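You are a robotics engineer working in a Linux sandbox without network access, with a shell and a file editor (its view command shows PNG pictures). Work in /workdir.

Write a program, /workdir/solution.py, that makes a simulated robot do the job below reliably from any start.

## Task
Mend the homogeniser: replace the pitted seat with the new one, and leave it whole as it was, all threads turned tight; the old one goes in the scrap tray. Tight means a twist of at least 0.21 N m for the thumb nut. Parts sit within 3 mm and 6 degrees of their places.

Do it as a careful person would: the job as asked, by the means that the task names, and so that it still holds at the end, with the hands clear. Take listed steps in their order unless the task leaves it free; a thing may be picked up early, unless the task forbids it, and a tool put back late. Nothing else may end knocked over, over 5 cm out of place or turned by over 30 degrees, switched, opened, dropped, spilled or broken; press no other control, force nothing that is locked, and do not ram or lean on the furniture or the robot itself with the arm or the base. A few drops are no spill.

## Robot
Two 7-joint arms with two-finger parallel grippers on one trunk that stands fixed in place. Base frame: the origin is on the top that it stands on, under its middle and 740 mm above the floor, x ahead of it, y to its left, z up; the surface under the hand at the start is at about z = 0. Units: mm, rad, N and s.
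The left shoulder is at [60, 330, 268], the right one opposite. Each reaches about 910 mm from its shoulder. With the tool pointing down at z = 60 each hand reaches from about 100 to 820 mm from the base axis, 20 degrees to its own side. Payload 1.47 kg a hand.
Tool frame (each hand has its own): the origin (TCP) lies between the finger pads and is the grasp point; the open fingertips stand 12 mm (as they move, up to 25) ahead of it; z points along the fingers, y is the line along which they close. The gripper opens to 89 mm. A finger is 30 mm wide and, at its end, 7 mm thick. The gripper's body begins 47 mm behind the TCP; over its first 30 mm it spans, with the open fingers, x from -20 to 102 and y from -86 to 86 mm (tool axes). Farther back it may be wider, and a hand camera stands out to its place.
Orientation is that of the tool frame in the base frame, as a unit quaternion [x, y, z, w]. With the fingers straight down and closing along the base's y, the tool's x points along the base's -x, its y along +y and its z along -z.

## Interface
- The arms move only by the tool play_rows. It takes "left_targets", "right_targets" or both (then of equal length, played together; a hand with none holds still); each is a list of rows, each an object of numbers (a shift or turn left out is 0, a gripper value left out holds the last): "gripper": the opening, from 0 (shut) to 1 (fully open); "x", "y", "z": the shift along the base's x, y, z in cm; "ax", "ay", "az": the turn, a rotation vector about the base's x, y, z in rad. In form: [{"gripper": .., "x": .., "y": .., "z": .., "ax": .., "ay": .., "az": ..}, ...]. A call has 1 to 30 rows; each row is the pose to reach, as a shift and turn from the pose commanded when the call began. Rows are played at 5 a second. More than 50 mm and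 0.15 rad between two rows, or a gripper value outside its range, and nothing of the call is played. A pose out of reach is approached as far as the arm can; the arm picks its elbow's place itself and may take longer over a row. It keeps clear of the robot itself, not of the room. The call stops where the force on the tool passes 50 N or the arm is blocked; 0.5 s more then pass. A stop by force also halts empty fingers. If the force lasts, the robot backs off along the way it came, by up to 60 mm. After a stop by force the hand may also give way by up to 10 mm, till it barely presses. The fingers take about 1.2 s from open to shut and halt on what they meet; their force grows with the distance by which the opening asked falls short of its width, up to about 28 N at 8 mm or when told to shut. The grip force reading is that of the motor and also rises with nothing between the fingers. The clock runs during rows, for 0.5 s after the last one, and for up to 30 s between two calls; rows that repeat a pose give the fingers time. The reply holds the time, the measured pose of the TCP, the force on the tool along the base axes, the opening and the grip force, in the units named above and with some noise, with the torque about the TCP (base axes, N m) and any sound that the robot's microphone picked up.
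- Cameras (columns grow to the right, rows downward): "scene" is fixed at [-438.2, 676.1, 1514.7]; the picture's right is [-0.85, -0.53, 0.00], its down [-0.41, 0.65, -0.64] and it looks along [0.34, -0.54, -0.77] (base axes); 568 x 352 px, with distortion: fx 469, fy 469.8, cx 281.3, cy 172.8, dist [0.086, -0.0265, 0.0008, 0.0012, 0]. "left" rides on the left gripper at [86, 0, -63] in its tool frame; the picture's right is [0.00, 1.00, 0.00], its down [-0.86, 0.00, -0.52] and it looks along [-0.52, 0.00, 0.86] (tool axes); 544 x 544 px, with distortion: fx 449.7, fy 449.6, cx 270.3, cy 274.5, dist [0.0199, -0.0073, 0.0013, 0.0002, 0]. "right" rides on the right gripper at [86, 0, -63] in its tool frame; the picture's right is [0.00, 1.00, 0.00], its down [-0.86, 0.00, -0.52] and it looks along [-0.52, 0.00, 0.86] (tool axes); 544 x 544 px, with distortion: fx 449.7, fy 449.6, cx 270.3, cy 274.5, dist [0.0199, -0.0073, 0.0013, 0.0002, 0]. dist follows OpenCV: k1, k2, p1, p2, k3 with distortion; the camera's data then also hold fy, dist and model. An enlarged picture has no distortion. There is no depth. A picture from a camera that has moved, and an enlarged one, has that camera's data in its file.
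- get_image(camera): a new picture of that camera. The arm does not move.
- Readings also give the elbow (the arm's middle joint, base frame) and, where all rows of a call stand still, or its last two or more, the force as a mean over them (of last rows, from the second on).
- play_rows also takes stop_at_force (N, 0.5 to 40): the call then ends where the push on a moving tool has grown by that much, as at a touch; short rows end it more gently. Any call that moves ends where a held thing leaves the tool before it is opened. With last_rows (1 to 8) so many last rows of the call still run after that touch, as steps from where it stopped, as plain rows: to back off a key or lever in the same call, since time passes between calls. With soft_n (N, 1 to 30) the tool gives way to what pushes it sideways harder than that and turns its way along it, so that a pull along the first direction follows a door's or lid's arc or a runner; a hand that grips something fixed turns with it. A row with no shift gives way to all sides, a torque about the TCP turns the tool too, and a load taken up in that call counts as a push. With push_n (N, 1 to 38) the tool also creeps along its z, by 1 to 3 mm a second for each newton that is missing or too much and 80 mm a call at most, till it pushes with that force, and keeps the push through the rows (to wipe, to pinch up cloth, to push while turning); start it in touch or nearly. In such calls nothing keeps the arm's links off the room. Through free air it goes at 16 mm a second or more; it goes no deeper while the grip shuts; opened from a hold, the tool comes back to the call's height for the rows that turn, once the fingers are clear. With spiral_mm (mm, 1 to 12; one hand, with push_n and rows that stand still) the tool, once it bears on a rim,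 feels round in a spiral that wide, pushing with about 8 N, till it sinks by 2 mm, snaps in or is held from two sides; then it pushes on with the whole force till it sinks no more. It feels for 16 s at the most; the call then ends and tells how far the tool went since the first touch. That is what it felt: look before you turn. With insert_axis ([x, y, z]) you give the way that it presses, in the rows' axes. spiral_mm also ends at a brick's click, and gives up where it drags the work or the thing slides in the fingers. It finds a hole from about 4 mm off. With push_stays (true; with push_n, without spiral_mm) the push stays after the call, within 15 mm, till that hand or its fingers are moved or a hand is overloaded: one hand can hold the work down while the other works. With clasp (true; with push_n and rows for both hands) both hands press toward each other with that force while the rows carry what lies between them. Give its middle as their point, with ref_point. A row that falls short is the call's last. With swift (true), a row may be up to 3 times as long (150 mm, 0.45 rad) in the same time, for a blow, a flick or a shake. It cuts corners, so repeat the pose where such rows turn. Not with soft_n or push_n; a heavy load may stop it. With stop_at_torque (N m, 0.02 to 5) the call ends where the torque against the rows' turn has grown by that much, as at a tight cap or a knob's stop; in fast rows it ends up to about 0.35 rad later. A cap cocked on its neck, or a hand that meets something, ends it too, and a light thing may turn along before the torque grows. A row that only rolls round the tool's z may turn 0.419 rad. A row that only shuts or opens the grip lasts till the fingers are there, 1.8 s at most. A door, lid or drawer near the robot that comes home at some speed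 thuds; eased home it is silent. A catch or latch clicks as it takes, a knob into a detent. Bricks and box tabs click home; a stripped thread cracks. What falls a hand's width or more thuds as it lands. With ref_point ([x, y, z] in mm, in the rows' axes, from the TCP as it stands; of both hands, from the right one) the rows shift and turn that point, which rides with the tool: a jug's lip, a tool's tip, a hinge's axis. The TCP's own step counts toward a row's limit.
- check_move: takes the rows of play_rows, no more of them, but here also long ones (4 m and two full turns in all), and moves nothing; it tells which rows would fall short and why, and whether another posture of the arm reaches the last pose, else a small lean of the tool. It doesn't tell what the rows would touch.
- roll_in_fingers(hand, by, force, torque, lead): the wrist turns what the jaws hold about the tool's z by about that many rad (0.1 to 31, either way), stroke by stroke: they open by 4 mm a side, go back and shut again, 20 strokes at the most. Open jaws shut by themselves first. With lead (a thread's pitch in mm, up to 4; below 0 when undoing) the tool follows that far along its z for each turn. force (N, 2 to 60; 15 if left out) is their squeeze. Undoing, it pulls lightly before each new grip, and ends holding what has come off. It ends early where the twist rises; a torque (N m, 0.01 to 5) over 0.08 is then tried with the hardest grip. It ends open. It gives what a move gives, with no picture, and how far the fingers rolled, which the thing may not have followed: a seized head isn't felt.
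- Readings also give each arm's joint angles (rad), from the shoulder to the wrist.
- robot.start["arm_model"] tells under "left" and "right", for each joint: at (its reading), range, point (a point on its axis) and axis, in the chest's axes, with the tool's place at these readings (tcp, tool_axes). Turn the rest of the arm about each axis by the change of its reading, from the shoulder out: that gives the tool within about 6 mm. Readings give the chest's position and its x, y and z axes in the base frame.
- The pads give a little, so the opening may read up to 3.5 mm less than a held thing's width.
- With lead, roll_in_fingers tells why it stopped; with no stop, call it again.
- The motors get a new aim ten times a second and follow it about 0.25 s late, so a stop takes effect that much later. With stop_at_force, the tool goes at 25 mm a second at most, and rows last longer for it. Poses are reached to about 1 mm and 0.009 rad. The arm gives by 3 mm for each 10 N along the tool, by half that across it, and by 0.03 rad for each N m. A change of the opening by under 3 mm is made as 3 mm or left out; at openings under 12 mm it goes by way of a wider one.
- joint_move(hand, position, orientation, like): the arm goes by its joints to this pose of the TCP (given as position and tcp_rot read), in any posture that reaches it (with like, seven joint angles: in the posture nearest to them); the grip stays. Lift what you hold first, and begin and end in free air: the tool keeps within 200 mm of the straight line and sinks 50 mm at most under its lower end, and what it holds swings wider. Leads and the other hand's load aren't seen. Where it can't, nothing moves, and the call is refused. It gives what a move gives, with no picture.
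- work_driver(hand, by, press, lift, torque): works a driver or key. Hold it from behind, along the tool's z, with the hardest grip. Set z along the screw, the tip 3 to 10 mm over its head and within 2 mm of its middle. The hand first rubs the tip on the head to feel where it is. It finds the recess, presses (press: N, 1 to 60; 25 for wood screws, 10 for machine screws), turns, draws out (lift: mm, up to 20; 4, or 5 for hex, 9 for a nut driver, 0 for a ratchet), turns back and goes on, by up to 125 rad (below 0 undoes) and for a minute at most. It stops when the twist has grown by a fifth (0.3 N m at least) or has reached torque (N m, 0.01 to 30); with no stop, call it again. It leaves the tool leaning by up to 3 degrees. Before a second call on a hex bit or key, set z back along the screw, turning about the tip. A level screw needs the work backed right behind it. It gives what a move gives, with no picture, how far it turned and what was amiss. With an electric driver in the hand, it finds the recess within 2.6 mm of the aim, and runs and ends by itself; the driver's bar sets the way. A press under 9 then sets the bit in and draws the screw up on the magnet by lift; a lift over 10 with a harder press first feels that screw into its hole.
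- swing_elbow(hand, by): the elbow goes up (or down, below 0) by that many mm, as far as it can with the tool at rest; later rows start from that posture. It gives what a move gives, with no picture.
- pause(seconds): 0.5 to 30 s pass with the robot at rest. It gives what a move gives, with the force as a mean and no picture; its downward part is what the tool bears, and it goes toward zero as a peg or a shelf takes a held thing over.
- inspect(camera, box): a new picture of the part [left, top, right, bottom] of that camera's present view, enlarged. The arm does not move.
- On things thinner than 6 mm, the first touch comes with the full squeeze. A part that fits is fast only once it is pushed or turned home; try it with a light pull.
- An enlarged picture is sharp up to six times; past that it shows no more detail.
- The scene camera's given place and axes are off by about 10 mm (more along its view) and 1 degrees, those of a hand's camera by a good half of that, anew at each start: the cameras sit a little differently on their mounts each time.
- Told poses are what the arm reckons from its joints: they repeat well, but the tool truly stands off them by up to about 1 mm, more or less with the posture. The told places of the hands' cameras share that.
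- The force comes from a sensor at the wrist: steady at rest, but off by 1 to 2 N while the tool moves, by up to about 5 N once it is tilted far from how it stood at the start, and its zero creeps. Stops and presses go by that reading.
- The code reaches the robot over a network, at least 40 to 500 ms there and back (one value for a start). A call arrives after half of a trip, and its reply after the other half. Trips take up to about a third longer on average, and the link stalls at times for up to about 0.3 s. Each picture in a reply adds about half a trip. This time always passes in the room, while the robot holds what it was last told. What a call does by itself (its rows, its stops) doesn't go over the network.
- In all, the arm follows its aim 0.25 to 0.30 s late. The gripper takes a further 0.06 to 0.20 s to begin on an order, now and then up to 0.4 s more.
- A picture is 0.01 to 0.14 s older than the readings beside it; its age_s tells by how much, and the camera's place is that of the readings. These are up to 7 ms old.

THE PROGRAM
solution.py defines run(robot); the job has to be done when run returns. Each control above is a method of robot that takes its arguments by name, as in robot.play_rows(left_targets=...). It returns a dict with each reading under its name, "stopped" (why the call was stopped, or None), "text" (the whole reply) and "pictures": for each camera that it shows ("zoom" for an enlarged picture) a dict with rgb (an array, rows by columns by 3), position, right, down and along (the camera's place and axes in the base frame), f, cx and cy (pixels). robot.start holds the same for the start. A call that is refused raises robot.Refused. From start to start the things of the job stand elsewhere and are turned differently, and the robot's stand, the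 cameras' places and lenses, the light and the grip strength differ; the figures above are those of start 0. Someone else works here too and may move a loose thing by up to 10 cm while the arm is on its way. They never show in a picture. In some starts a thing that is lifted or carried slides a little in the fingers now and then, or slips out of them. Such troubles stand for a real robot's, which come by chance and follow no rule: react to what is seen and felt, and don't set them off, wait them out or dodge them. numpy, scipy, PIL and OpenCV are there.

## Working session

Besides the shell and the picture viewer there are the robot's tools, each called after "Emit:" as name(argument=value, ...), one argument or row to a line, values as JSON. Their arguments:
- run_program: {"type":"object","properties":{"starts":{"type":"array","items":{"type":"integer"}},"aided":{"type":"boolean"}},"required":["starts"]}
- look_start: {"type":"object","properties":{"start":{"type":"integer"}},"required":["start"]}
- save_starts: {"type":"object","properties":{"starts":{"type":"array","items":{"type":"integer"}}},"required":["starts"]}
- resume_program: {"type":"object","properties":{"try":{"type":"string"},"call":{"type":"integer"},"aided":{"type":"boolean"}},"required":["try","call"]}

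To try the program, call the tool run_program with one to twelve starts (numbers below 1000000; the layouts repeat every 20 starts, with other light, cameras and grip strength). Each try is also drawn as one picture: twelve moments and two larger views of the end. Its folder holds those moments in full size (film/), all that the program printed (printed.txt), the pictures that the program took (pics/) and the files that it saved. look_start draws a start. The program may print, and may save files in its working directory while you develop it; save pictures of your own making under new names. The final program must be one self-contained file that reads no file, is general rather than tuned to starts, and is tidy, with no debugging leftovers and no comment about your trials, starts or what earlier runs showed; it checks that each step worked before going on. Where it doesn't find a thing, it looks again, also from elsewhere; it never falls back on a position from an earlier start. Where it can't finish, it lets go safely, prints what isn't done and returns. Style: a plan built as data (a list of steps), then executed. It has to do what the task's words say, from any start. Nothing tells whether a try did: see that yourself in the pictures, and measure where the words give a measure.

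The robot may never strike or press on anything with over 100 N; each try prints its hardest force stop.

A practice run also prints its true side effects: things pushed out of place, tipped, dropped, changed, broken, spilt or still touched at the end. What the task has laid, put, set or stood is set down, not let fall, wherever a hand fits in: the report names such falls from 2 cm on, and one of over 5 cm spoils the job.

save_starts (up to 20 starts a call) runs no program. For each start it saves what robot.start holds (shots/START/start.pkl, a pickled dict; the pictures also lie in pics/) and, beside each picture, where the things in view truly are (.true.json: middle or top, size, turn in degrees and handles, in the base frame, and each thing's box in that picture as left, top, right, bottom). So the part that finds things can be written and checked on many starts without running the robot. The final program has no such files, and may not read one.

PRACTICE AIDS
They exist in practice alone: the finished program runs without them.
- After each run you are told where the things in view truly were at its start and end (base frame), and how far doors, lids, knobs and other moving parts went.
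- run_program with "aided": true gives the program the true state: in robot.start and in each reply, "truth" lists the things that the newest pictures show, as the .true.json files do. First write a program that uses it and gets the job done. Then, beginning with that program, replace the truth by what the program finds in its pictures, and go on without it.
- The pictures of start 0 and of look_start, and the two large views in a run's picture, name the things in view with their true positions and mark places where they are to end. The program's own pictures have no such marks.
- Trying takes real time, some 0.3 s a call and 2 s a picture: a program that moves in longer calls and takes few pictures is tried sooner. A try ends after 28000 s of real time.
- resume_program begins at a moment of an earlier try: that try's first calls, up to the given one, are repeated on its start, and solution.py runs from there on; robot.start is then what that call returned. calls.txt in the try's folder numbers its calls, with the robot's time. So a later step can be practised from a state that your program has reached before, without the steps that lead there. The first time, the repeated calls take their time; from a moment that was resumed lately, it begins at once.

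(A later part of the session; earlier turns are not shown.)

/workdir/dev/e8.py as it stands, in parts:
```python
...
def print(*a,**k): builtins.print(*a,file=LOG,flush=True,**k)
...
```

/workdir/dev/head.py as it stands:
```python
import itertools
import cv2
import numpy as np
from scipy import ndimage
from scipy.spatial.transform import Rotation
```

```bash
cd /workdir && cat src/2_vision.py src/3_things.py
```

```text
# ------------------------------------------------------------------------------------------------ seeing

# The least and the most of log(red / green), log(blue / green) and log(brightness), against the bare bench.
COLOURS = {
    "bench": ((-0.035, -0.035, -0.45), (0.035, 0.035, 0.35)),
    "red": ((0.65, -0.6, -2.0), (2.5, 0.3, 0.6)),
    "green": ((-2.5, -1.2, -1.5), (-0.35, -0.25, 0.6)),
    "tan": ((0.06, -0.7, -1.5), (0.3, -0.13, 0.8)),
    "rust": ((0.2, -1.2, -2.2), (0.65, -0.25, 0.5)),
    "blue": ((-1.2, 0.2, -2.5), (0.1, 1.8, 0.6)),
    "black": ((-0.2, -0.2, -4.0), (0.2, 0.2, -0.15)),
    "steel": ((-0.3, -0.22, -1.3), (0.15, 0.2, 2.0)),
}
EDGE_CONTRAST = 0.3     # the step in tone that counts as half an edge


def camera_pose(picture):
    axes = np.array([picture["right"], picture["down"], picture["along"]], float).T
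    return frame(picture["position"], Rotation.from_matrix(axes))


class View:
    """A picture, the true pose of its camera, the shapes that stand before it, and the bench's colour in it."""

    def __init__(self, picture, pose, screens=(), white=None):
        self.rgb = np.asarray(picture["rgb"], np.float32)
        self.pose, self.eye, self.screens = pose, pose[:3, 3], screens
        self.focal = np.array([picture["f"], picture.get("fy", picture["f"])])
        self.centre = np.array([picture["cx"], picture["cy"]])
        self.distortion = np.asarray(picture.get("dist", np.zeros(5)), float)
        self.tones = cv2.GaussianBlur(np.sqrt(self.rgb + 12), (0, 0), 0.8)
        self.levels = np.log(cv2.GaussianBlur(self.rgb, (0, 0), 2) + 4)
        slope = np.hypot(*np.gradient(self.levels[..., 1]))
        self.plain = cv2.GaussianBlur(slope, (0, 0), 2) < 0.012
        self.white = self.bench_colour() if white is None else white

    def project(self, points):
        local = (np.asarray(points, float) - self.eye) @ self.pose[:3, :3]
        depth = np.maximum(local[..., 2], 1.0)
        x, y = np.clip(local[..., 0] / depth, -1.5, 1.5), np.clip(local[..., 1] / depth, -1.5, 1.5)
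        k1, k2, p1, p2, k3 = self.distortion
        square = x * x + y * y
        radial = 1 + square * (k1 + square * (k2 + square * k3))
        bent = np.stack([x * radial + 2 * p1 * x * y + p2 * (square + 2 * x * x),
                         y * radial + 2 * p2 * x * y + p1 * (square + 2 * y * y)], -1)
        return bent * self.focal + self.centre

    def contains(self, pixels):
        return ((pixels >= 3) & (pixels <= np.array(self.rgb.shape[1::-1]) - 4)).all(-1)

    def shows(self, points):
        return self.contains(self.project(points)) & ~hidden(self.screens, points, self.eye)

    def pick(self, image, points):
        """What the image holds in the pixels that show the points."""
        pixels = np.clip(np.rint(self.project(points)), 0, np.array(self.rgb.shape[1::-1]) - 1).astype(int)
        return image[pixels[..., 1], pixels[..., 0]]

    def bench_colour(self):
        """The colour of the plain patch that covers the most ground in front of the robot."""
        patches, _ = ndimage.label(ndimage.binary_opening(self.plain, iterations=4))
        ground = grid(380, 8) * (0.45, 1, 0) + (270, 0, 0)
        found = self.pick(patches, ground[self.shows(ground)])
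        return np.median(self.levels[patches == np.bincount(found[found > 0], minlength=2).argmax()], axis=0)

    def coloured(self, colour):
        red, green, blue = np.moveaxis(self.levels - self.white, 2, 0)
        low, high = COLOURS[colour]
        hue = np.dstack([red - green, blue - green, green])
        return ((hue > low) & (hue < high)).all(2)

    def bare(self):
        return ndimage.binary_opening(self.coloured("bench") & self.plain, iterations=6)

    def outline(self, shapes, pose, others=()):
        """The edges of a body that face this view: their points, their normals in the picture and their weights."""
        eye = apply(inverse(pose), self.eye)
        parts = [(points, tangents, np.full(len(points), shape.weight))
                 for shape in shapes if shape.weight for points, tangents in shape.edges(eye, 1.0)]
        points, tangents, weights = (np.concatenate(column) for column in zip(*parts))
        keep = ~hidden(shapes, points, eye) & ~hidden(others, apply(pose, points), self.eye)
        points, ahead = apply(pose, points[keep]), apply(pose, (points + 0.1 * tangents)[keep])
        along = unit(self.project(ahead) - self.project(points))
        return points, np.c_[-along[:, 1], along[:, 0]], weights[keep]

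    def nearest_edges(self, pixels, normals, reach):
        """For each pixel, how far along its normal the best edge lies, and how clear that is (0 to 1)."""
        offsets = np.arange(-np.ceil(reach) - 1.5, np.ceil(reach) + 1.6, 0.5)
        across = pixels[:, None] + offsets[None, :, None] * normals[:, None]
        sideways = np.c_[normals[:, 1], -normals[:, 0]][:, None]
        profile = sum(sample(self.tones, across + k * sideways) for k in (-1.2, 0, 1.2)) / 3
        slope = np.linalg.norm(profile[:, 2:] - profile[:, :-2], axis=2)
        before, here, after, offsets = slope[:, :-2], slope[:, 1:-1], slope[:, 2:], offsets[2:-2]
        clear = here / (here + EDGE_CONTRAST)
        merit = ((here >= before) & (here > after)) * clear * np.exp(-(offsets / reach) ** 2)
        rows, best = np.arange(len(pixels)), merit.argmax(1)
        before, here, after = before[rows, best], here[rows, best], after[rows, best]
        fine = 0.25 * (after - before) / np.maximum(2 * here - before - after, 1e-6)
        return offsets[best] + np.clip(fine, -0.25, 0.25), clear[rows, best] * (merit[rows, best] > 0)

    def grain(self, blur):
        """For each pixel, how clearly the edges near it run one way: a vector at twice their normal's angle."""
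        dx, dy = (cv2.Sobel(self.tones, cv2.CV_32F, *order, scale=0.125) for order in ((1, 0), (0, 1)))
        xx, yy, xy = (dx * dx).sum(2), (dy * dy).sum(2), (dx * dy).sum(2)
        return cv2.GaussianBlur(np.dstack([xx - yy, 2 * xy]) / (xx + yy + EDGE_CONTRAST ** 2)[..., None], (0, 0), blur)


def sample(image, pixels):
    pixels = pixels.astype(np.float32)
    return cv2.remap(image, pixels[..., 0], pixels[..., 1], cv2.INTER_LINEAR, borderMode=cv2.BORDER_REPLICATE)


def search(view, shapes, poses, shifts, blur, others=(), count=3):
    """Slides a body, in each of the poses, by all the shifts and returns the few best placings."""
    grain, found = view.grain(max(1.0, blur)), []
    for pose, first in itertools.product(poses, range(0, len(shifts), 1500)):
        some = shifts[first:first + 1500]
        middle = some.mean(0)
        points, normals, weights = view.outline(shapes, shift(*middle) @ pose, others)
        if len(points) < 12:
            continue
        few = np.linspace(0, len(points) - 1, min(len(points), 160)).astype(int)
        (nx, ny), weights = normals[few].T, weights[few] / weights[few].sum()
        wanted = np.c_[nx * nx - ny * ny, 2 * nx * ny] * weights[:, None]
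        pixels = view.project(points[few][None] + (some - middle)[:, None])
        scores = np.einsum("spk,pk->s", sample(grain, pixels) * view.contains(pixels)[..., None], wanted)
        found += [(scores[k], shift(*some[k]) @ pose) for k in np.argsort(-scores)[:30]]
    best, probe = [], np.array([[0, 0, 0], [20, 0, 0], [0, 0, 20]])
    for _, pose in sorted(found, key=lambda item: -item[0]):
        if len(best) < count and all(np.abs(apply(pose, probe) - apply(other, probe)).max() > 5 for other in best):
            best.append(pose)
    return best


def fit(views, shapes, pose, leeway, others=(), reach=5.0, axes=np.eye(4)):
    """Draws a body's edges onto those in the views, from up to reach pixels off.

    The leeway tells how far the pose may go along and about the given axes; a 0 keeps that part as it is.
    Returns the pose and the share of its edges that the views bear out.
    """
    stiffness = 1 / np.maximum(np.r_[leeway[:3], np.radians(leeway[3:])], 1e-6) ** 2
    gone, support = np.zeros(6), 0.0
    for near in np.r_[np.geomspace(max(reach, 2), 1.5, 6), 1.5]:
        pivot = shift(*pose[:3, 3] - axes[:3, 3]) @ axes
        rows, whole = [], 0.0
        for view in views:
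            points, normals, weights = view.outline(shapes, pose, others)
            shown, whole = view.shows(points), whole + weights.sum()
            if shown.sum() >= 12:
                points, normals = points[shown], normals[shown]
                pixels, local = view.project(points), apply(inverse(pivot), points)
                slopes = [((view.project(apply(pivot @ nudge(1e-4 * axis), local)) - pixels) * normals).sum(1) * 1e4
                          for axis in np.eye(6)]
                rows.append((np.transpose(slopes), *view.nearest_edges(pixels, normals, near), weights[shown]))
        if not rows:
            return pose, 0.0
        slopes, misses, clear, weights = (np.concatenate(column) for column in zip(*rows))
        step = np.zeros(6)
        for _ in range(8):
            heed = slopes.T * weights * clear ** 2 / (1 + ((misses - slopes @ step) / max(0.5, near / 3)) ** 2)
            step = np.linalg.solve(heed @ slopes + np.diag(stiffness), heed @ misses - stiffness * gone)
        gone += step
        pose = pivot @ nudge(step) @ inverse(pivot) @ pose
        borne = np.minimum(clear / 0.5, 1) * (np.abs(misses - slopes @ step) < 1)
        support = borne @ weights / max(weights.sum(), 0.35 * whole)
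    return pose, support


# ------------------------------------------------------------------------------------------------ things

STUD_TOP = 121.0        # heights on the block count from the bench
THREAD_START = 113.5    # where a nut's foot rests before the thread takes it
PITCH = 1.25
TRAY_FLOOR = 4.0


class Thing:
    """What is known of a thing. Its frame has the origin in the middle of its foot and x along its length.

    width is what the fingers span, grasp the height of the TCP over its foot. It belongs on its base at the
    pose home, and is free of the base once its foot is at the height clear.
    """

    def __init__(self, name, shapes, colour, width=0.0, grasp=0.0, base=None, home=None, clear=0.0):
        self.name, self.shapes, self.colour, self.width, self.grasp = name, shapes, colour, width, grasp
        self.base, self.home, self.clear = base, home, clear
        self.points = points_on(shapes)
        self.radius = np.linalg.norm(self.points[:, :2], axis=1).max()
        self.height = self.points[:, 2].max()
        self.round = not any(isinstance(shape, Box) for shape in shapes)
        self.turns = range(0, 360, 30 if self.round else 180)
        self.pose = None

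    @property
    def place(self):
        return self.base.pose @ self.home

    def rides(self):
        """Whether it is on its base, though maybe not right down."""
        if self.base is None or self.pose is None:
            return False
        off = inverse(self.place) @ self.pose
        return apart(off, np.eye(4)) < 4.5 and -6 < off[2, 3] < self.clear - self.home[2, 3] and tilt_of(off) < 12

    def is_home(self):
        """Whether it sits well within 3 mm and 6 degrees of its place."""
        off = inverse(self.place) @ self.pose
        askew = 0 if self.round else abs(wrap(2 * yaw_of(off))) / 2
        return np.linalg.norm(off[:3, 3]) < 2.8 and max(tilt_of(off), askew) < 5


def make_things():
    ends = (-40, 40)
    tray = [Box(130, 110, 0, TRAY_FLOOR, weight=0), *(Box(130, 4, 0, 18, y=y) for y in (-53, 53)),
            *(Box(4, 110, 0, 18, x=x) for x in (-63, 63))]
    seat = [Round(12, 0, 18, chamfer=0.6), Hole(3, 18), Hole(3, 0)]
    nut = [Round(8, 0, 5.5), Round(14.4, 5.5, 17), Hole(4.2, 17), Hole(4.2, 0)]
    block = Thing("block", [Box(170, 120, 0, 8.5), Box(111.6, 60, 8.5, 29.6),
                            *(Round(3.9, 30, 100, x, weight=0.5) for x in ends),
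                            *(Round(3.9, 100, STUD_TOP, x, chamfer=1) for x in ends)], "steel")
    guide = Thing("guide", [Box(106, 38, 0, 28), *(Hole(5, z, x) for x in ends for z in (0, 28))], "tan",
                  38, 37.5, block, shift(z=30), STUD_TOP)
    plunger = Thing("plunger", [Round(6, 0, 20), Round(13, 20, 28), Round(4, 28, 70, chamfer=0.8)], "steel",
                    8, 78, guide, shift(z=12), 28)
    return {thing.name: thing for thing in (
        block, guide, plunger,
        Thing("spring", [Round(10.5, 0, 24, chamfer=1.5), Hole(6, 24)], "blue", 21, 32, plunger, shift(z=28), 70),
        Thing("yoke", [Box(106, 26, 0, 12), *(Hole(5.4, z, x) for x in (0, *ends) for z in (0, 12))], "steel",
              26, 26.5, block, shift(z=94), STUD_TOP),
        Thing("first nut", nut, "black", 29, 27.5, block, shift(40, 0, 106), STUD_TOP),
        Thing("second nut", nut, "black", 29, 27.5, block, shift(-40, 0, 106), STUD_TOP),
        Thing("pitted seat", seat, "rust", 24, 32.5, block, shift(z=24), 30),
        Thing("new seat", seat, "steel", 24, 32.5, block, shift(z=24), 30),
        Thing("scrap tray", tray, "red"),
        Thing("spares tray", tray, "green"))}
```

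```bash
cd /workdir && cat src/4_hand.py dev/off.py dev/view.py
```

```text
# ------------------------------------------------------------------------------------------------ hands

FULL_GAP = 88.8


def fingertip(gap):
    """How far the fingertips stand ahead of the TCP."""
    return 25 - 13 * (gap / FULL_GAP) ** 2


def fingers(gap):
    """The fingers as boxes in the tool's frame, widening towards the wrist."""
    return [Box(30, thick, -47, ahead, y=side * (gap + thick) / 2)
            for side in (-1, 1) for thick, ahead in ((8, fingertip(gap)), (15, 0), (28, -20))]


def hull(gap):
    """Points round the whole hand, in the tool's frame: fingers, body and camera."""
    return points_on(fingers(gap) + [Box(44, gap + 84, -77, -47), Box(82, 50, -90, -47, x=61)], 5)


class Hand:
    """One arm: its readings, the pose last commanded (aim), its camera and what it holds."""

    def __init__(self, robot, side):
        self.robot, self.side = robot, side
        self.sign = 1 if side == "left" else -1
        self.shoulder = shift(60, 330 * self.sign)
        self.rest = pointing_down(330, 620 * self.sign, 400, 0)
        self.note(robot.start)
        self.aim = self.pose
        self.camera = inverse(self.pose) @ camera_pose(robot.start["pictures"][side])
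        self.mount = np.eye(4)      # how the camera truly sits, against where it is said to be
        self.white = None
        self.held, self.hold = None, None

    def note(self, reply):
        side = self.side
        self.pose = frame(reply[f"{side}_position"], Rotation.from_quat(reply[f"{side}_tcp_rot"]))
        self.gap = reply[f"{side}_finger_gap"]
        self.twist = reply[f"{side}_ft_torque"][2]
        self.wrist = self.sign * np.degrees(reply[f"{side}_joint angles"][6])

    def look(self):
        picture = self.robot.get_image(camera=self.side)["pictures"][self.side]
        told = camera_pose(picture)
        self.pose = told @ inverse(self.camera)
        view = View(picture, told @ self.mount, [Placed(box, self.pose) for box in fingers(self.gap)], self.white)
        self.white = view.white
        return view

    def bearing(self, pose):
        return np.degrees(np.arctan2(*(pose - self.shoulder)[1::-1, 3]))

    def winding(self, pose):
        """About how far the wrist is turned from the middle of its range in that pose."""
        return wrap(heading_of(pose) - self.bearing(pose))

    def turn_to(self, pose):
        """The turn about the vertical that leads to the pose without passing the wrist's limit."""
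        now = self.wrist + wrap(self.winding(self.aim) - self.wrist)
        return self.winding(pose) - now + wrap(self.bearing(pose) - self.bearing(self.aim))

    def stretch(self, pose):
        """How awkward the place is for this arm: near 0 where it is easy, over 1 where it is hardly in reach."""
        distance = apart(pose, self.shoulder)
        return (distance / 690) ** 6 + (150 / max(distance, 1)) ** 4 + distance / 4000

    def strain(self, pose):
        return self.stretch(pose) + (self.winding(pose) / 140) ** 4

    def play(self, poses, gap=None, **guard):
        """Plays the poses as rows, and tells whether the guard (a stop at a force or torque) ended them."""
        for first in range(0, len(poses), 30):
            path = [self.aim] + poses[first:first + 30]
            steps = [step_between(self.aim, pose) * ([0.1] * 3 + [1] * 3) for pose in path[1:]]
            rows = [dict(zip(("x", "y", "z", "ax", "ay", "az"), map(float, step))) for step in steps]
            if gap is not None:
                rows[0]["gripper"] = float(np.clip(gap / FULL_GAP, 0, 1))
            reply = self.robot.play_rows(**{f"{self.side}_targets": rows}, **guard)
            self.note(reply)
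            stop = reply["stopped"]
            if stop:
                path = [pose for start, end in zip(path, path[1:]) for pose in line(start, end, 0.5, 0.01)]
            self.aim = min(path if stop else path[-1:], key=self.miss)
            short = self.miss(self.aim) > 4
            if short:
                self.aim = self.pose
            if self.held:
                self.held.check(self, stop)
            if (stop or short) and not (stop and (guard or gap is not None)):
                raise Trouble(f"the {self.side} hand could not go on ({stop or 'out of reach'})")
            if stop:
                return True
        return False

    def miss(self, pose):
        return np.linalg.norm(step_between(pose, self.pose) * ([1] * 3 + [50] * 3))

    def move(self, pose, mm=25.0, gap=None, **guard):
        return self.play(line(self.aim, pose, mm), gap, **guard)

    def move_to_height(self, z, mm=25.0, **guard):
        return self.move(at_height(self.aim, z), mm, **guard)

    def grip(self, gap):
        """Sets the fingers; a jolt halts them, so they get a second order then."""
        if self.play([self.aim], gap):
            self.play([self.aim], gap)

    def turn(self, degrees, **guard):
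        """Turns the tool about the vertical and follows a thread as it does so; above 0 undoes."""
        end = shift(z=PITCH * degrees / 360) @ turned(self.aim, degrees)
        return self.play(line(self.aim, end, 10, 0.4), **guard)


import glob,pickle,sys,time
exec(''.join(open(f).read() for f in sorted(glob.glob('/workdir/src/*.py'))))
from PIL import Image
np.set_printoptions(precision=2,suppress=True,linewidth=180)
def draw(v,bodies,sc=2,box=None,others=()):
    im=cv2.resize(v.rgb.astype(np.uint8),None,fx=sc,fy=sc,interpolation=cv2.INTER_CUBIC)
    for sh,pose in bodies:
        P,n,w=v.outline(sh,pose,others)
        for p in (v.project(P[::2])+.5)*sc-.5: cv2.circle(im,(int(round(p[0]*4)),int(round(p[1]*4))),4,(255,0,0),-1,cv2.LINE_AA,2)
    if box: im=im[box[1]*sc:box[3]*sc,box[0]*sc:box[2]*sc]
    return im
def sheet(ims,cols,name='pics/a.png'):
    ims=list(ims)
    while len(ims)%cols: ims.append(ims[0]*0)
    Image.fromarray(np.vstack([np.hstack(ims[i:i+cols]) for i in range(0,len(ims),cols)])).save(name)
import pickle,sys,numpy as np,cv2
from PIL import Image
# view.py run cols scale tag[:n]...
L=pickle.load(open(f'runs/{sys.argv[1]}/log.pkl','rb'))
if len(sys.argv)==2: print([(i,e['tag']) for i,e in enumerate(L)]); sys.exit()
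cols=int(sys.argv[2]); sc=float(sys.argv[3]); ims=[]
for t in sys.argv[4:]:
    e=L[int(t)]; im=cv2.resize(np.ascontiguousarray(e['pic']['rgb']),None,fx=sc,fy=sc,interpolation=cv2.INTER_AREA)
    cv2.putText(im,f"{t} {e['tag']}",(4,14),0,0.5,(255,255,0),1); ims.append(im)
while len(ims)%cols: ims.append(ims[0]*0)
Image.fromarray(np.vstack([np.hstack(ims[i:i+cols]) for i in range(0,len(ims),cols)])).save('pics/a.png')
```

```bash
cd /workdir && cat dev/lib0.py dev/e7.py
```

```text
import numpy as np, json, pickle
from scipy.spatial.transform import Rotation as Rot
from PIL import Image
np.set_printoptions(precision=2, suppress=True, linewidth=200)
DOWN = Rot.from_quat([0,1,0,0])
def yawrot(deg): return Rot.from_euler('z', deg, degrees=True)*DOWN
class Rig:
    def __init__(s, robot):
        s.r = robot; s.last = robot.start; s.truth = {}
        s.cmd = {}
        for h in ('left','right'): s.sync(h)
        s.note(robot.start)
    def sync(s,h):
        s.cmd[h] = (np.array(s.last[h+'_position'],float), Rot.from_quat(s.last[h+'_tcp_rot']))
    def note(s, r):
        if 'left_position' in r: s.last = r
        if r.get('truth'):
            for n in {t['name'] for t in r['truth']}:
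                s.truth[n] = [t for t in r['truth'] if t['name']==n]
        return r
    def show(s,h,tag,r=None):
        r = r or s.last
        std = ('time','left_','right_','chest','left joints','right joints')
        extra = [l[:150] for l in r['text'].split('\n') if not l.startswith(std+('stopped',))]
        e = (Rot.from_quat(r[h+'_tcp_rot'])*DOWN.inv()).as_euler('ZYX',degrees=True)
        print(f"{r['time']:.1f} {tag} {h[0]} p={r[h+'_position']} e={e} F={r[h+'_contact_force']} T={r[h+'_ft_torque']} gap={r[h+'_finger_gap']} gf={r[h+'_grip_force']} {(r['stopped'] or '')[:60]} {extra or ''}")
    def move(s,h,p=None,R=None,grip=None,step=35,hold=0,tag='move',**kw):
        p0,R0 = s.cmd[h]
        p = p0 if p is None else np.array(p,float); R = R0 if R is None else R
        d = p-p0; rv=(R*R0.inv()).as_rotvec()
        n = int(max(1,np.ceil(np.linalg.norm(d)/step),np.ceil(np.linalg.norm(rv)/0.14)))
        n = min(n,30-hold)
        rows=[dict(x=d[0]*k/n/10,y=d[1]*k/n/10,z=d[2]*k/n/10,ax=rv[0]*k/n,ay=rv[1]*k/n,az=rv[2]*k/n) for k in list(range(1,n+1))+[n]*hold]
        if grip is not None:
            for r in rows: r['gripper']=grip
        r = s.note(s.r.play_rows(**{h+'_targets':rows},**kw))
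        s.cmd[h]=(p,R)
        if r['stopped'] or kw.get('push_n') or kw.get('soft_n'): s.sync(h)
        if tag not in ('go',) or r['stopped'] or 'reach' in r['text']: s.show(h,tag)
        return r
    def grip(s,h,g): return s.move(h,grip=g,tag='grip')
    def call(s,h,name,**kw):
        r = s.note(getattr(s.r,name)(**kw)); 
        if name!='pause': s.sync(h)
        s.show(h,name); return r
    def pic(s,c):
        r = s.note(s.r.get_image(camera=c)); return r['pictures'][c]
    def tr(s,*names):
        for n in names:
            for t in s.truth.get(n,[]): print('   ',n,t.get('centre'),t.get('yaw'),t.get('tilt'),t.get('foot_top_z'),t.get('size'))
SH = {'left':np.array([60.,330.]),'right':np.array([60.,-330.])}
def wrap(a): return (a+180)%360-180
def bearing(h,p): return np.degrees(np.arctan2(p[1]-SH[h][1],p[0]-SH[h][0]))
def psi_of(R):
    x=R.apply([1,0,0]); return np.degrees(np.arctan2(x[1],x[0]))
def Rpsi(psi,tilt=0): return Rot.from_euler('z',psi+180,degrees=True)*DOWN*Rot.from_euler('y',tilt,degrees=True)
def go(s,h,p,psi,grip=None,tilt=0,tilt0=0):
    p0,R0=s.cmd[h]; p=np.array(p,float)
    j7=np.degrees(s.last[h+'_joint angles'][6])*(1 if h=='left' else -1)
    psi0=psi_of(R0)
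    rho0=j7+wrap(psi0-bearing(h,p0)-j7); rho1=wrap(psi-bearing(h,p))
    dpsi=rho1-rho0+wrap(bearing(h,p)-bearing(h,p0))
    k=int(np.ceil(max(abs(dpsi),1)/150))
    for i in range(1,k+1):
        r=s.move(h,p0+(p-p0)*i/k,Rpsi(psi0+dpsi*i/k,tilt0+(tilt-tilt0)*i/k),grip=grip,tag='go')
    return r
Rig.go=go
import builtins
LOG=open('log.txt','w')
def print(*a): builtins.print(*a,file=LOG,flush=True)
def run(robot):
    g = Rig(robot); h='right'; shots=[]
    def pic(tag,c=None):
        c=c or h
        p=g.pic(c); shots.append(dict(tag=tag,hand=c,pic=p,read={k:v for k,v in g.last.items() if k not in('pictures','truth','text')},truth=dict(g.truth)))
    def T(n,near=None):
        L=g.truth[n]
        t=L[0] if near is None else min(L,key=lambda t:np.linalg.norm(np.array(t['centre'][:2])-near[:2]))
        return np.array(t['centre'],float),t['yaw']
    def pos(hh): return np.array(g.last[hh+'_position'])
    def settle(hh,p,R=None,n=2):
        for i in range(n):
            g.sync(hh); g.move(hh,p,R,tag='go')
            e=(Rot.from_quat(g.last[hh+'_tcp_rot'])*(g.cmd[hh][1]).inv()).as_rotvec()
            print('   settle',pos(hh)-p,np.degrees(e))
    def best(hh,p,yaw): return min((yaw,yaw+180),key=lambda a:abs(wrap(a-bearing(hh,p))))
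    try:
        for hh,s in (('left',1),('right',-1)):
            p=g.cmd[hh][0]; g.move(hh,[min(p[0],380),p[1],420],tag='go')
        for hh,s in (('left',1),('right',-1)):
            g.go(hh,[330,470*s,420],0,tilt=25); pic('survey',hh)
        for hh,s in (('left',1),('right',-1)):
            g.go(hh,[300,130*s,420],0,tilt=25,tilt0=25); pic('survey',hh)
            g.go(hh,[330,560*s,380],0,tilt0=25)
        B,yaw=T('homogeniser block'); B[2]=0; S,_=T('scrap tray'); P,_=T('spares tray'); Lf,_=T('leaflet')
        spots=[]
        C=[np.array([x,y,0.]) for x in range(180,400,10) for y in range(-700,100,10)]
        for k in range(4):
            ok=[c for c in C if np.linalg.norm((c-B)[:2])>170 and np.linalg.norm((c-S)[:2])>150 and np.linalg.norm((c-P)[:2])>150 and (c[0]<Lf[0]-220 or abs(c[1]-Lf[1])>330) and np.linalg.norm(c[:2]-SH[h])>190 and all(np.linalg.norm(c-o)>100 for o in spots)]
            spots.append(min(ok,key=lambda c:np.linalg.norm(c-B)+0.5*abs(np.linalg.norm(c[:2]-SH[h])-330)))
        print('spots',spots)
        u=np.array([np.cos(np.radians(yaw)),np.sin(np.radians(yaw)),0]); psi=best(h,B,yaw)
        Z=lambda z:np.array([0,0,z])
        def stroke(a,dz,grip,**kw):
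            n=int(np.ceil(abs(a)/0.4))
            rows=[dict(az=a*k/n,z=dz*k/n/10,gripper=grip) for k in range(1,n+1)]
            r=g.note(robot.play_rows(**{h+'_targets':rows},**kw)); g.sync(h); g.show(h,'stroke'); return r
        def put(spot,z0,z1,opn):
            g.go(h,spot+Z(180),best(h,spot,yaw)); pic('above spot')
            g.move(h,spot+Z(z0),tag='go'); g.move(h,spot+Z(z1),step=2,stop_at_force=3); z=pos(h)[2]
            g.grip(h,opn); g.move(h,spot+Z(z+60),tag='go'); pic('parked'); g.move(h,spot+Z(180),tag='go'); pic('parked high'); return z
        zs=[]
        for k,sg in enumerate((1,-1)):
            N=B+sg*40*u
            g.go(h,N+Z(200),psi,grip=0.5); pic('above nut')
            g.go(h,N+Z(160),psi-80); settle(h,N+Z(160),Rpsi(psi-80))
            g.move(h,N+Z(133),step=10,stop_at_force=5)
            for i in range(10):
                g.grip(h,0); stroke(3.0,0.6,0); g.grip(h,0.45); stroke(-3.0,0,0.45)
            for i in range(4):
                r=g.call(h,'roll_in_fingers',hand=h,by=-12,lead=-1.25,force=25)
                if 'come off' in r['text']: break
            g.move(h,N+Z(180),step=5,tag='lift'); pic('nut held'); g.tr('thumb nut')
            zs.append(put(spots[k],40,15,0.5))
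        g.go(h,B+Z(180),psi,grip=0.5); pic('above yoke')
        g.move(h,B+Z(118),step=10,stop_at_force=5); g.grip(h,0); pic('yoke gripped')
        g.move(h,B+Z(165),step=4,stop_at_force=12); pic('yoke held'); zs.append(put(spots[2],36,15,0.55))
        g.go(h,B+Z(180),psi,grip=0.62); pic('above guide')
        g.move(h,B+Z(80),step=10,stop_at_force=5); g.move(h,B+Z(66),step=2,stop_at_force=3); g.grip(h,0); pic('guide gripped')
        g.move(h,B+Z(175),step=5,stop_at_force=15); pic('guide held'); g.tr('valve guide','valve plunger','valve spring')
        zs.append(put(spots[3],60,20,0.62)); g.tr('valve guide','valve plunger','valve spring')
        g.go(h,B+Z(180),psi,grip=0.45); pic('above old')
        g.move(h,B+Z(80),step=10,stop_at_force=5); g.move(h,B+Z(56),step=2,stop_at_force=3); g.grip(h,0); pic('old gripped')
        g.move(h,B+Z(70),step=1,stop_at_force=20); g.move(h,B+Z(170),tag='go'); pic('old held')
        S[2]=0; g.go(h,S+Z(170),0); pic('above scrap'); g.move(h,S+Z(50),tag='go'); g.move(h,S+Z(25),step=2,stop_at_force=3); g.grip(h,0.5)
        g.move(h,S+Z(170),tag='go'); pic('scrapped'); g.tr('pitted seat'); g.go(h,[330,-600,380],0)
        h='left'; Nw,_=T('new seat'); Nw[2]=0
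        g.go(h,Nw+Z(200),best(h,Nw,yaw),grip=0.5); pic('above new'); g.move(h,Nw+Z(90),tag='go'); pic('above new low'); Nw,_=T('new seat'); Nw[2]=0
        g.move(h,Nw+Z(36),step=10,stop_at_force=3); g.grip(h,0); pic('new gripped'); g.move(h,Nw+Z(180),tag='go'); pic('new held')
        g.go(h,B+Z(180),best(h,B,yaw)); pic('new above block'); g.move(h,B+Z(80),step=10,stop_at_force=3); pic('new above pocket')
        def align(name,target,near=None,off=0):
            for i in range(2):
                c,yw=T(name,near); d=target-c; d[2]=0; d[0]+=off
                print('   align',name,d,yw,g.truth[name][0].get('tilt'))
                g.sync(h); g.move(h,pos(h)+d,tag='go'); pic('aligned '+name)
            print('   aligned',T(name,near)[0]-target)
        B,yaw=T('homogeniser block'); B[2]=0
        align('new seat',B)
        g.move(h,pos(h)*[1,1,0]+Z(48),step=1,stop_at_force=4); g.call(h,'pause',seconds=0.5); pic('new in'); g.tr('new seat')
        g.grip(h,0.45); g.move(h,pos(h)+Z(120),tag='go'); pic('new seated'); g.tr('new seat','homogeniser block'); g.go(h,B+Z(300),best(h,B,yaw)); g.go(h,[330,600,380],0)
        h='right'
        def fetch(name,spot,z,opn):
            g.go(h,spot+Z(250),best(h,spot,yaw),grip=opn); g.move(h,spot+Z(z+70),tag='go'); pic('above parked '+name); c,yw=T(name,spot); c[2]=0
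            g.go(h,c+Z(z+70),best(h,spot,yaw if 'nut' in name else yw)); g.move(h,c+Z(z+0.5),step=10,stop_at_force=4); g.grip(h,0); g.move(h,c+Z(180),tag='go'); pic('fetched '+name)
        fetch('valve guide',spots[3],zs[3],0.62); g.go(h,B+Z(180),psi); g.move(h,B+Z(166),tag='go'); pic('guide above'); B,yaw=T('homogeniser block'); B[2]=0
        align('valve guide',B); g.tr('valve guide','valve plunger','homogeniser block')
        g.move(h,pos(h)*[1,1,0]+Z(140),step=1.5,stop_at_force=5); g.move(h,pos(h)*[1,1,0]+Z(85),step=4,stop_at_force=6); g.move(h,pos(h)*[1,1,0]+Z(60),step=1.5,stop_at_force=6)
        pic('guide in'); g.grip(h,0.62); g.move(h,pos(h)*[1,1,0]+Z(180),step=20,tag='go'); pic('guide seated'); g.tr('valve guide','valve plunger','valve spring','homogeniser block')
        fetch('yoke',spots[2],zs[2],0.55); g.go(h,B+Z(180),psi); g.move(h,B+Z(152),tag='go'); pic('yoke above'); B,yaw=T('homogeniser block'); B[2]=0
        align('yoke',B); g.move(h,pos(h)*[1,1,0]+Z(112),step=1.5,stop_at_force=5); pic('yoke in'); g.grip(h,0.55); g.move(h,pos(h)*[1,1,0]+Z(180),step=20,tag='go'); pic('yoke seated'); g.tr('yoke','valve plunger','valve spring','homogeniser block')
        for k,sg in enumerate((1,-1)):
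            fetch('thumb nut',spots[k],zs[k],0.5); B,yaw=T('homogeniser block'); B[2]=0; u=np.array([np.cos(np.radians(yaw)),np.sin(np.radians(yaw)),0]); N=B+sg*40*u
            g.go(h,N+Z(180),psi+80); g.move(h,N+Z(154),tag='go'); pic('nut above'); align('thumb nut',N,N)
            g.move(h,pos(h)*[1,1,0]+Z(130),step=1,stop_at_force=3); pic('nut on'); g.tr('thumb nut')
            if k==0:
                for i in range(16):
                    r=stroke(-3.0,-0.6,0,stop_at_torque=0.15); 
                    if r['stopped']: break
                    g.grip(h,0.45); stroke(3.0,0,0.45); 
                    if i<3 or i%4==0: pic('nut turned'); g.tr('thumb nut')
                    g.grip(h,0)
                pic('nut snug'); g.tr('thumb nut')
                for i in range(6): 
                    r=stroke(-0.03,0,0)
                    if abs(r[h+'_ft_torque'][2])>0.33: break
                g.grip(h,0.5)
            else:
                for i in range(8):
                    r=g.call(h,'roll_in_fingers',hand=h,by=31,lead=1.25,force=25,torque=0.32); print(r['text'][:600].split('time')[0]); pic('nut turned'); g.tr('thumb nut')
                    if r['stopped'] or 'twist' in r['text']: break
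            g.move(h,pos(h)*[1,1,0]+Z(200),tag='go'); pic('nut tight'); g.tr('thumb nut','homogeniser block')
        g.go(h,B+Z(300),psi)
    finally:
        pickle.dump(shots,open('log.pkl','wb'))
```

```bash
cd /workdir && cat dev/t1.py dev/t5.py dev/t6.py dev/e8.py; python3 dev/view.py 011_start16; python3 dev/view.py 009_start17; ls runs runs/011_start16
```

```text
exec(open('dev/head.py').read()); exec(open('dev/old_vision.py').read())
import pickle,sys
from PIL import Image
np.set_printoptions(precision=2,suppress=True,linewidth=180)
def bodies(d):
    return [[Box(170,120,0,d['ph']),Box(d['bl'],d['bw'],d['ph'],30),Round(4,30,121,40,chamfer=1),Round(4,30,121,-40,chamfer=1)],
      [Box(106,38,30,58),Hole(5,58,40),Hole(5,58,-40)],[Box(106,26,94,106),Hole(d['yh'],106,0)],[Round(4,70,112,chamfer=1),Round(13,62,70)],[Round(10.5,70,94,weight=0)],
      *[[Round(d['nr'],d['nf'],123,x),Round(8,106,d['nf'],x),Hole(d['nh'],123,x)] for x in (-40,40)]]
def calib(views,shapes,pose):
    mount=np.eye(4)
    for reach in (25,18,12,8,5,3,2,1.5,1.5):
        J=[];r=[];w=[]
        for v in views:
            v.pose=v.told@mount
            P,n,wt=v.outline(shapes,pose)
            px=v.project(apply(pose,P)); off,cl=v.nearest_edges(px,n,reach)
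            cols=[]
            for k in range(6):
                e=np.zeros(6); e[k]=1e-2 if k<3 else 1e-4
                cols.append(((v.project(apply(pose,P),v.pose@nudge(e))-px)*n).sum(1)/e[k])
            for k in (0,1,5):
                e=np.zeros(6); e[k]=1e-2 if k<3 else 1e-4
                cols.append(((v.project(apply(pose@nudge(e),P))-px)*n).sum(1)/e[k])
            J.append(np.array(cols).T); r.append(off); w.append(wt*cl**2)
        J=np.vstack(J); r=np.concatenate(r); w=np.concatenate(w)
        x=np.zeros(9)
        for it in range(8):
            ww=w/(1+((r-J@x)/max(0.5,reach/4))**2)
            x=np.linalg.solve((J.T*ww)@J+np.diag([.1]*3+[1000]*3+[.01,.01,10]),(J.T*ww)@r)
        mount=mount@nudge(x[:6]); pose=pose@nudge([x[6],x[7],0,0,0,x[8]])
    for v in views: v.pose=v.told@mount
    return mount,pose,(w*(abs(r)<0.7)).sum()/len(w)
def draw(v,bs,sc=3,box=None):
    im=cv2.resize(v.rgb,None,fx=sc,fy=sc,interpolation=cv2.INTER_CUBIC)
    for i,(sh,pose) in enumerate(bs):
        if not any(s.weight for s in sh): continue
        P,n,w=v.outline(sh,pose,bs[:i]+bs[i+1:],spacing=1.5)
        for p in (v.project(apply(pose,P))+.5)*sc-.5: cv2.circle(im,(int(round(p[0]*4)),int(round(p[1]*4))),4,(255,0,0),-1,cv2.LINE_AA,2)
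    if box: im=im[box[1]*sc:box[3]*sc,box[0]*sc:box[2]*sc]
    return im
D=dict(ph=6,bl=110,bw=56,yh=5,nr=15,nf=111,nh=4)
if __name__=='__main__':
  for s in (17,10,12,15,5,3,9,14):
    L=pickle.load(open(f'runs/009_start{s}/log.pkl','rb'))
    for h in ('left','right'):
        E=[e for e in L if e['tag']=='cal' and e['hand']==h]
        t=E[0]['truth']['homogeniser block'][0]
        views=[View(e['pic']) for e in E]; sh=sum(bodies(D),[])
        m,pose,q=calib(views,sh,upright(*t['centre'][:2],0,t['yaw']))
        print(s,h,m[:3,3],np.degrees(Rotation.from_matrix(m[:3,:3]).as_rotvec()),pose[:2,3]-t['centre'][:2],round(yaw_of(pose)-t['yaw'],2),round(q,2))
        if s==12 and h=='left': Image.fromarray(np.hstack([draw(views[0],[(sh,pose)],2,(50,0,500,400)),draw(views[3],[(sh,pose)],2,(80,0,450,400))])).save('pics/a.png')
__name__='x'
exec(open('dev/t1.py').read())
import glob,collections
S=collections.defaultdict(list); tops=[]
for f in sorted(glob.glob('runs/009_*/log.pkl')+glob.glob('runs/011_*/log.pkl')):
    L=pickle.load(open(f,'rb')); white={}
    for e in L:
        if e['tag']=='survey':
            v=View(e['pic']); G=np.array([[x,y,0] for x in range(100,420,8) for y in range(-400,400,8)],float); px=v.project(G); ok=v.contains(px)&(px[:,1]<340)
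            white.setdefault(e['hand'],[]).append(v.sample(px[ok][None],v.rgb)[0])
    white={h:np.median(np.vstack(w),0) for h,w in white.items()}
    print(f[5:17],white['left'],white['right'],end=' | ')
    for e in L:
        v=View(e['pic']); w=white[e['hand']]
        def add(n,P):
            px=v.project(np.array(P,float)); ok=v.contains(px)&(px[:,1]<335)
            if ok.any():
                c=np.log((v.sample(px[ok][None],cv2.blur(v.rgb,(3,3)))[0]+4.)/(w+4.)); S[n]+= [np.median(np.c_[c[:,0]-c[:,1],c[:,2]-c[:,1],c[:,1]],0)]
        tr=e['truth']; ring=lambda r:np.array([[r*np.cos(a),r*np.sin(a),0] for a in np.arange(0,6.2,.5)])
        if e['tag']=='survey':
            for n in ('scrap tray','spares tray'):
                if n in tr: add(n,np.array(tr[n][0]['centre'])+ring(35))
            if 'wipes pack' in tr: add('wipes',np.array(tr['wipes pack'][0]['centre'])+ring(25))
            if 'leaflet' in tr: add('leaflet',np.array(tr['leaflet'][0]['centre'])+ring(40))
        if e['tag'] in('cal','above nut'):
            t=tr['homogeniser block'][0]; T=upright(*t['centre'][:2],0,t['yaw']); add('plate',apply(T,[[x,y,8] for x in (-75,75) for y in (-50,50)]))
        if 'start2' in f: continue
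        if e['tag']=='above parked thumb nut':
            p=e['read']['right_position']; add('nut',np.array([p[0],p[1],14])+ring(7))
        if e['tag']=='above parked valve guide':
            t=tr['valve guide'][0]; T=upright(*t['centre'][:2],0,t['yaw']); add('guide',apply(T,[[x,y,28] for x in (-25,25) for y in (-10,10)])); add('spring',apply(T,[[0,0,45]]))
        if e['tag']=='scrapped': add('old',np.array(tr['pitted seat'][0]['centre'])+ring(5))
print()
for n,v in S.items(): v=np.array(v); print(n,len(v),v.min(0),np.median(v,0),v.max(0))
__name__='x'
exec(open('dev/t1.py').read())
import glob
out=[]
for f in [f'runs/009_start{s}/log.pkl' for s in (10,12,14,15,17)]+['runs/011_start16/log.pkl']:
    L=[e for e in pickle.load(open(f,'rb')) if e['tag']=='survey']; white={}
    for e in L:
        v=View(e['pic']); G=np.array([[x,y,0] for x in range(100,420,8) for y in range(-400,400,8)],float); px=v.project(G); ok=v.contains(px)&(px[:,1]<340)
        white.setdefault(e['hand'],[]).append(v.sample(px[ok][None],v.rgb)[0])
    white={h:np.median(np.vstack(w),0) for h,w in white.items()}
    X,Y=np.meshgrid(np.arange(700,-100,-4.),np.arange(900,-900,-4.),indexing='ij'); G=np.dstack([X,Y,0*X])
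    mos=np.zeros(X.shape+(3,)); n=np.zeros(X.shape); free=np.zeros(X.shape,bool)
    for e in L:
        v=View(e['pic']); px=v.project(G); ok=v.contains(px)
        c=np.log((cv2.GaussianBlur(v.rgb.astype(np.float32),(0,0),2)+4)/(white[e['hand']]+4).astype(np.float32))
        a,b,l=c[...,0]-c[...,1],c[...,2]-c[...,1],c[...,1]
        busy=cv2.GaussianBlur(np.hypot(cv2.Sobel(l,cv2.CV_32F,1,0),cv2.Sobel(l,cv2.CV_32F,0,1))/8,(0,0),2)
        m=(abs(a)<0.035)&(abs(b)<0.035)&(abs(a-b)<0.05)&(l>-0.4)&(l<0.35)&(busy<0.012)
        m=ndimage.binary_opening(m,iterations=6)
        free|=ok&(v.sample(px,m.astype(np.float32))>.5)
        col=v.sample(px,v.rgb); ok&=col.sum(2)>110; mos[ok]+=col[ok]; n+=ok
    mos/=np.maximum(n,1)[...,None]; m2=mos.copy(); m2[free]=m2[free]*.5+[0,100,0]
    out.append(np.hstack([mos,m2]).astype(np.uint8))
Image.fromarray(np.vstack([np.hstack(out[i:i+2]) for i in (0,2,4)])).save('pics/a.png')
import builtins
LOG=open('log.txt','w')
def print(*a,**k): builtins.print(*a,file=LOG,flush=True,**k)
def run(robot):
    g = Rig(robot); h='right'
    Z=lambda z:np.array([0,0,z])
    t=g.truth['homogeniser block'][0]; B=np.array(t['centre'])*[1,1,0]; yaw=t['yaw']
    g.move('left',[330,0,420],tag='go'); g.go('left',[330,600,380],0)
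    u=np.array([np.cos(np.radians(yaw)),np.sin(np.radians(yaw)),0]); N=B+40*u
    g.go(h,N+Z(250),0,grip=0.5); g.move(h,N+Z(160),tag='go'); g.move(h,N+Z(133),step=10,stop_at_force=5)
    g.call(h,'pause',seconds=0.5)
    def steps(a,n,lim):
        for i in range(n):
            r=robot.play_rows(right_targets=[dict(az=a)]*3); g.note(r)
            print(f"{psi_of(Rot.from_quat(r[h+'_tcp_rot'])):.1f}:{r[h+'_ft_torque'][2]:.2f}",end=' ')
            if 'heard' in r['text']: print([l for l in r['text'].split('\n') if 'heard' in l])
            if abs(r[h+'_ft_torque'][2])>lim: break
        print(); g.sync(h); g.show(h,'end'); g.pic(h); g.tr('thumb nut','homogeniser block')
    g.grip(h,0); g.pic(h); g.tr('thumb nut')
    print('undo'); steps(0.02,25,9); steps(0.1,6,9)
    print('tighten'); steps(-0.05,40,0.3)
    print('hold'); steps(0,4,9)
    print('regrip'); g.grip(h,0.45); g.grip(h,0); steps(-0.01,12,0.33)
    g.grip(h,0.45); g.grip(h,0); print('undo'); steps(0.01,14,9); steps(0.2,3,9)
    print('guarded 0.05 rows')
    r=g.note(robot.play_rows(right_targets=[dict(az=-0.05*k) for k in range(1,31)],stop_at_torque=0.1)); g.sync(h); g.show(h,'guarded'); steps(0,2,9)
    g.grip(h,0.45); g.grip(h,0); steps(0.01,14,9); steps(0.3,4,9)
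    print('fast rows')
    r=g.note(robot.play_rows(right_targets=[dict(az=-0.4*k) for k in range(1,6)],stop_at_torque=0.1)); g.sync(h); g.show(h,'fast'); steps(0,2,9)
    print('overtighten'); steps(-0.03,30,3)
    g.grip(h,0.45); g.move(h,N+Z(200),tag='go'); g.pic(h); g.tr('thumb nut','yoke')
[(0, 'survey'), (1, 'survey'), (2, 'survey'), (3, 'survey'), (4, 'above nut'), (5, 'nut held'), (6, 'above spot'), (7, 'parked'), (8, 'parked high'), (9, 'above nut'), (10, 'nut held'), (11, 'above spot'), (12, 'parked'), (13, 'parked high'), (14, 'above yoke'), (15, 'yoke gripped'), (16, 'yoke held'), (17, 'above spot'), (18, 'parked'), (19, 'parked high'), (20, 'above guide'), (21, 'guide gripped'), (22, 'guide held'), (23, 'above spot'), (24, 'parked'), (25, 'parked high'), (26, 'above old'), (27, 'old gripped'), (28, 'old held'), (29, 'above scrap'), (30, 'scrapped'), (31, 'above new'), (32, 'above new low'), (33, 'new gripped'), (34, 'new held'), (35, 'new above block'), (36, 'new above pocket'), (37, 'aligned new seat'), (38, 'aligned new seat'), (39, 'new in'), (40, 'new seated'), (41, 'above parked valve guide'), (42, 'fetched valve guide'), (43, 'guide above'), (44, 'aligned valve guide'), (45, 'aligned valve guide'), (46, 'guide in'), (47, 'guide seated'), (48, 'above parked yoke'), (49, 'fetched yoke'), (50, 'yoke above'), (51, 'aligned yoke'), (52, 'aligned yoke'), (53, 'yoke in'), (54, 'yoke seated'), (55, 'above parked thumb nut'), (56, 'fetched thumb nut'), (57, 'nut above'), (58, 'aligned thumb nut'), (59, 'aligned thumb nut'), (60, 'nut on'), (61, 'nut turned'), (62, 'nut turned'), (63, 'nut turned'), (64, 'nut turned'), (65, 'nut turned'), (66, 'nut turned'), (67, 'nut snug'), (68, 'nut tight'), (69, 'above parked thumb nut'), (70, 'fetched thumb nut'), (71, 'nut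 above'), (72, 'aligned thumb nut'), (73, 'aligned thumb nut'), (74, 'nut on'), (75, 'nut turned'), (76, 'nut turned'), (77, 'nut tight')]
[(0, 'survey'), (1, 'survey'), (2, 'survey'), (3, 'cal'), (4, 'cal'), (5, 'cal'), (6, 'cal'), (7, 'survey'), (8, 'cal'), (9, 'cal'), (10, 'cal'), (11, 'cal')]
runs:
002_start19
003_start6
004_start6
005_start6
006_start6
007_start6
008_start6
009_start10
009_start12
009_start14
009_start15
009_start17
009_start3
009_start5
009_start9
010_start1
010_start16
010_start2
010_start6
011_start1
011_start16
011_start2
011_start6
012_start1
012_start6

runs/011_start16:
calls.txt
film
film.png
log.pkl
log.txt
pics
printed.txt
solution.py
```

```bash
cd /workdir && python3 dev/view.py 011_start16 5 0.62 0 1 2 3 4 5 7 14 16 18 20 22 24 26 28 29 30 31 35 36 40 43 47 50 54 57 60 68 71 77; python3 - <<'E'
import pickle
L=pickle.load(open('runs/011_start16/log.pkl','rb'))
print(L[3]['truth'].keys()); print(L[3]['truth']['leaflet'], L[3]['truth']['thumb nut'])
print({k:(v if k!='rgb' else 0) for k,v in L[3]['pic'].items()})
print(L[3]['read'].keys())
E
```

```text
dict_keys(['valve guide', 'thumb nut', 'valve plunger', 'new seat', 'scrap tray', 'scrap', 'spares tray', 'homogeniser block', 'leaflet', 'valve spring', 'yoke'])
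[{'name': 'leaflet', 'centre': [529.0, -238.0, 133.0], 'size': [420.0, 193.0, 265.0], 'yaw': -81.0, 'tilt': 0, 'foot_top_z': [0.0, 265.0]}] [{'name': 'thumb nut', 'centre': [254.0, -106.0, 114.0], 'size': [30.0, 30.0, 17.0], 'yaw': -119.0, 'tilt': 0, 'foot_top_z': [106.0, 123.0]}, {'name': 'thumb nut', 'centre': [215.0, -176.0, 114.0], 'size': [30.0, 30.0, 17.0], 'yaw': -119.0, 'tilt': 0, 'foot_top_z': [106.0, 123.0]}]
{'position': array([ 351.6, -130.1,  513.4]), 'right': array([-2.8e-03, -1.0e+00,  8.0e-04]), 'down': array([-0.9944,  0.0028,  0.1056]), 'along': array([-1.057e-01, -4.000e-04, -9.944e-01]), 'f': 449.7, 'cx': 270.3, 'cy': 274.5, 'fy': 449.6, 'dist': array([ 0.0199, -0.0073,  0.0013,  0.0002,  0.    ]), 'model': 'radial', 'age_s': 0.026, 'rgb': 0}
dict_keys(['stopped', 'time', 'left_position', 'left_tcp_rot', 'left_contact_force', 'left_ft_torque', 'left_finger_gap', 'left_grip_force', 'left_joint angles', 'left_elbow', 'right_position', 'right_tcp_rot', 'right_contact_force', 'right_ft_torque', 'right_finger_gap', 'right_grip_force', 'right_joint angles', 'right_elbow', "right joints allow a turn about the tool's z of", 'chest position', 'chest axes'])
```

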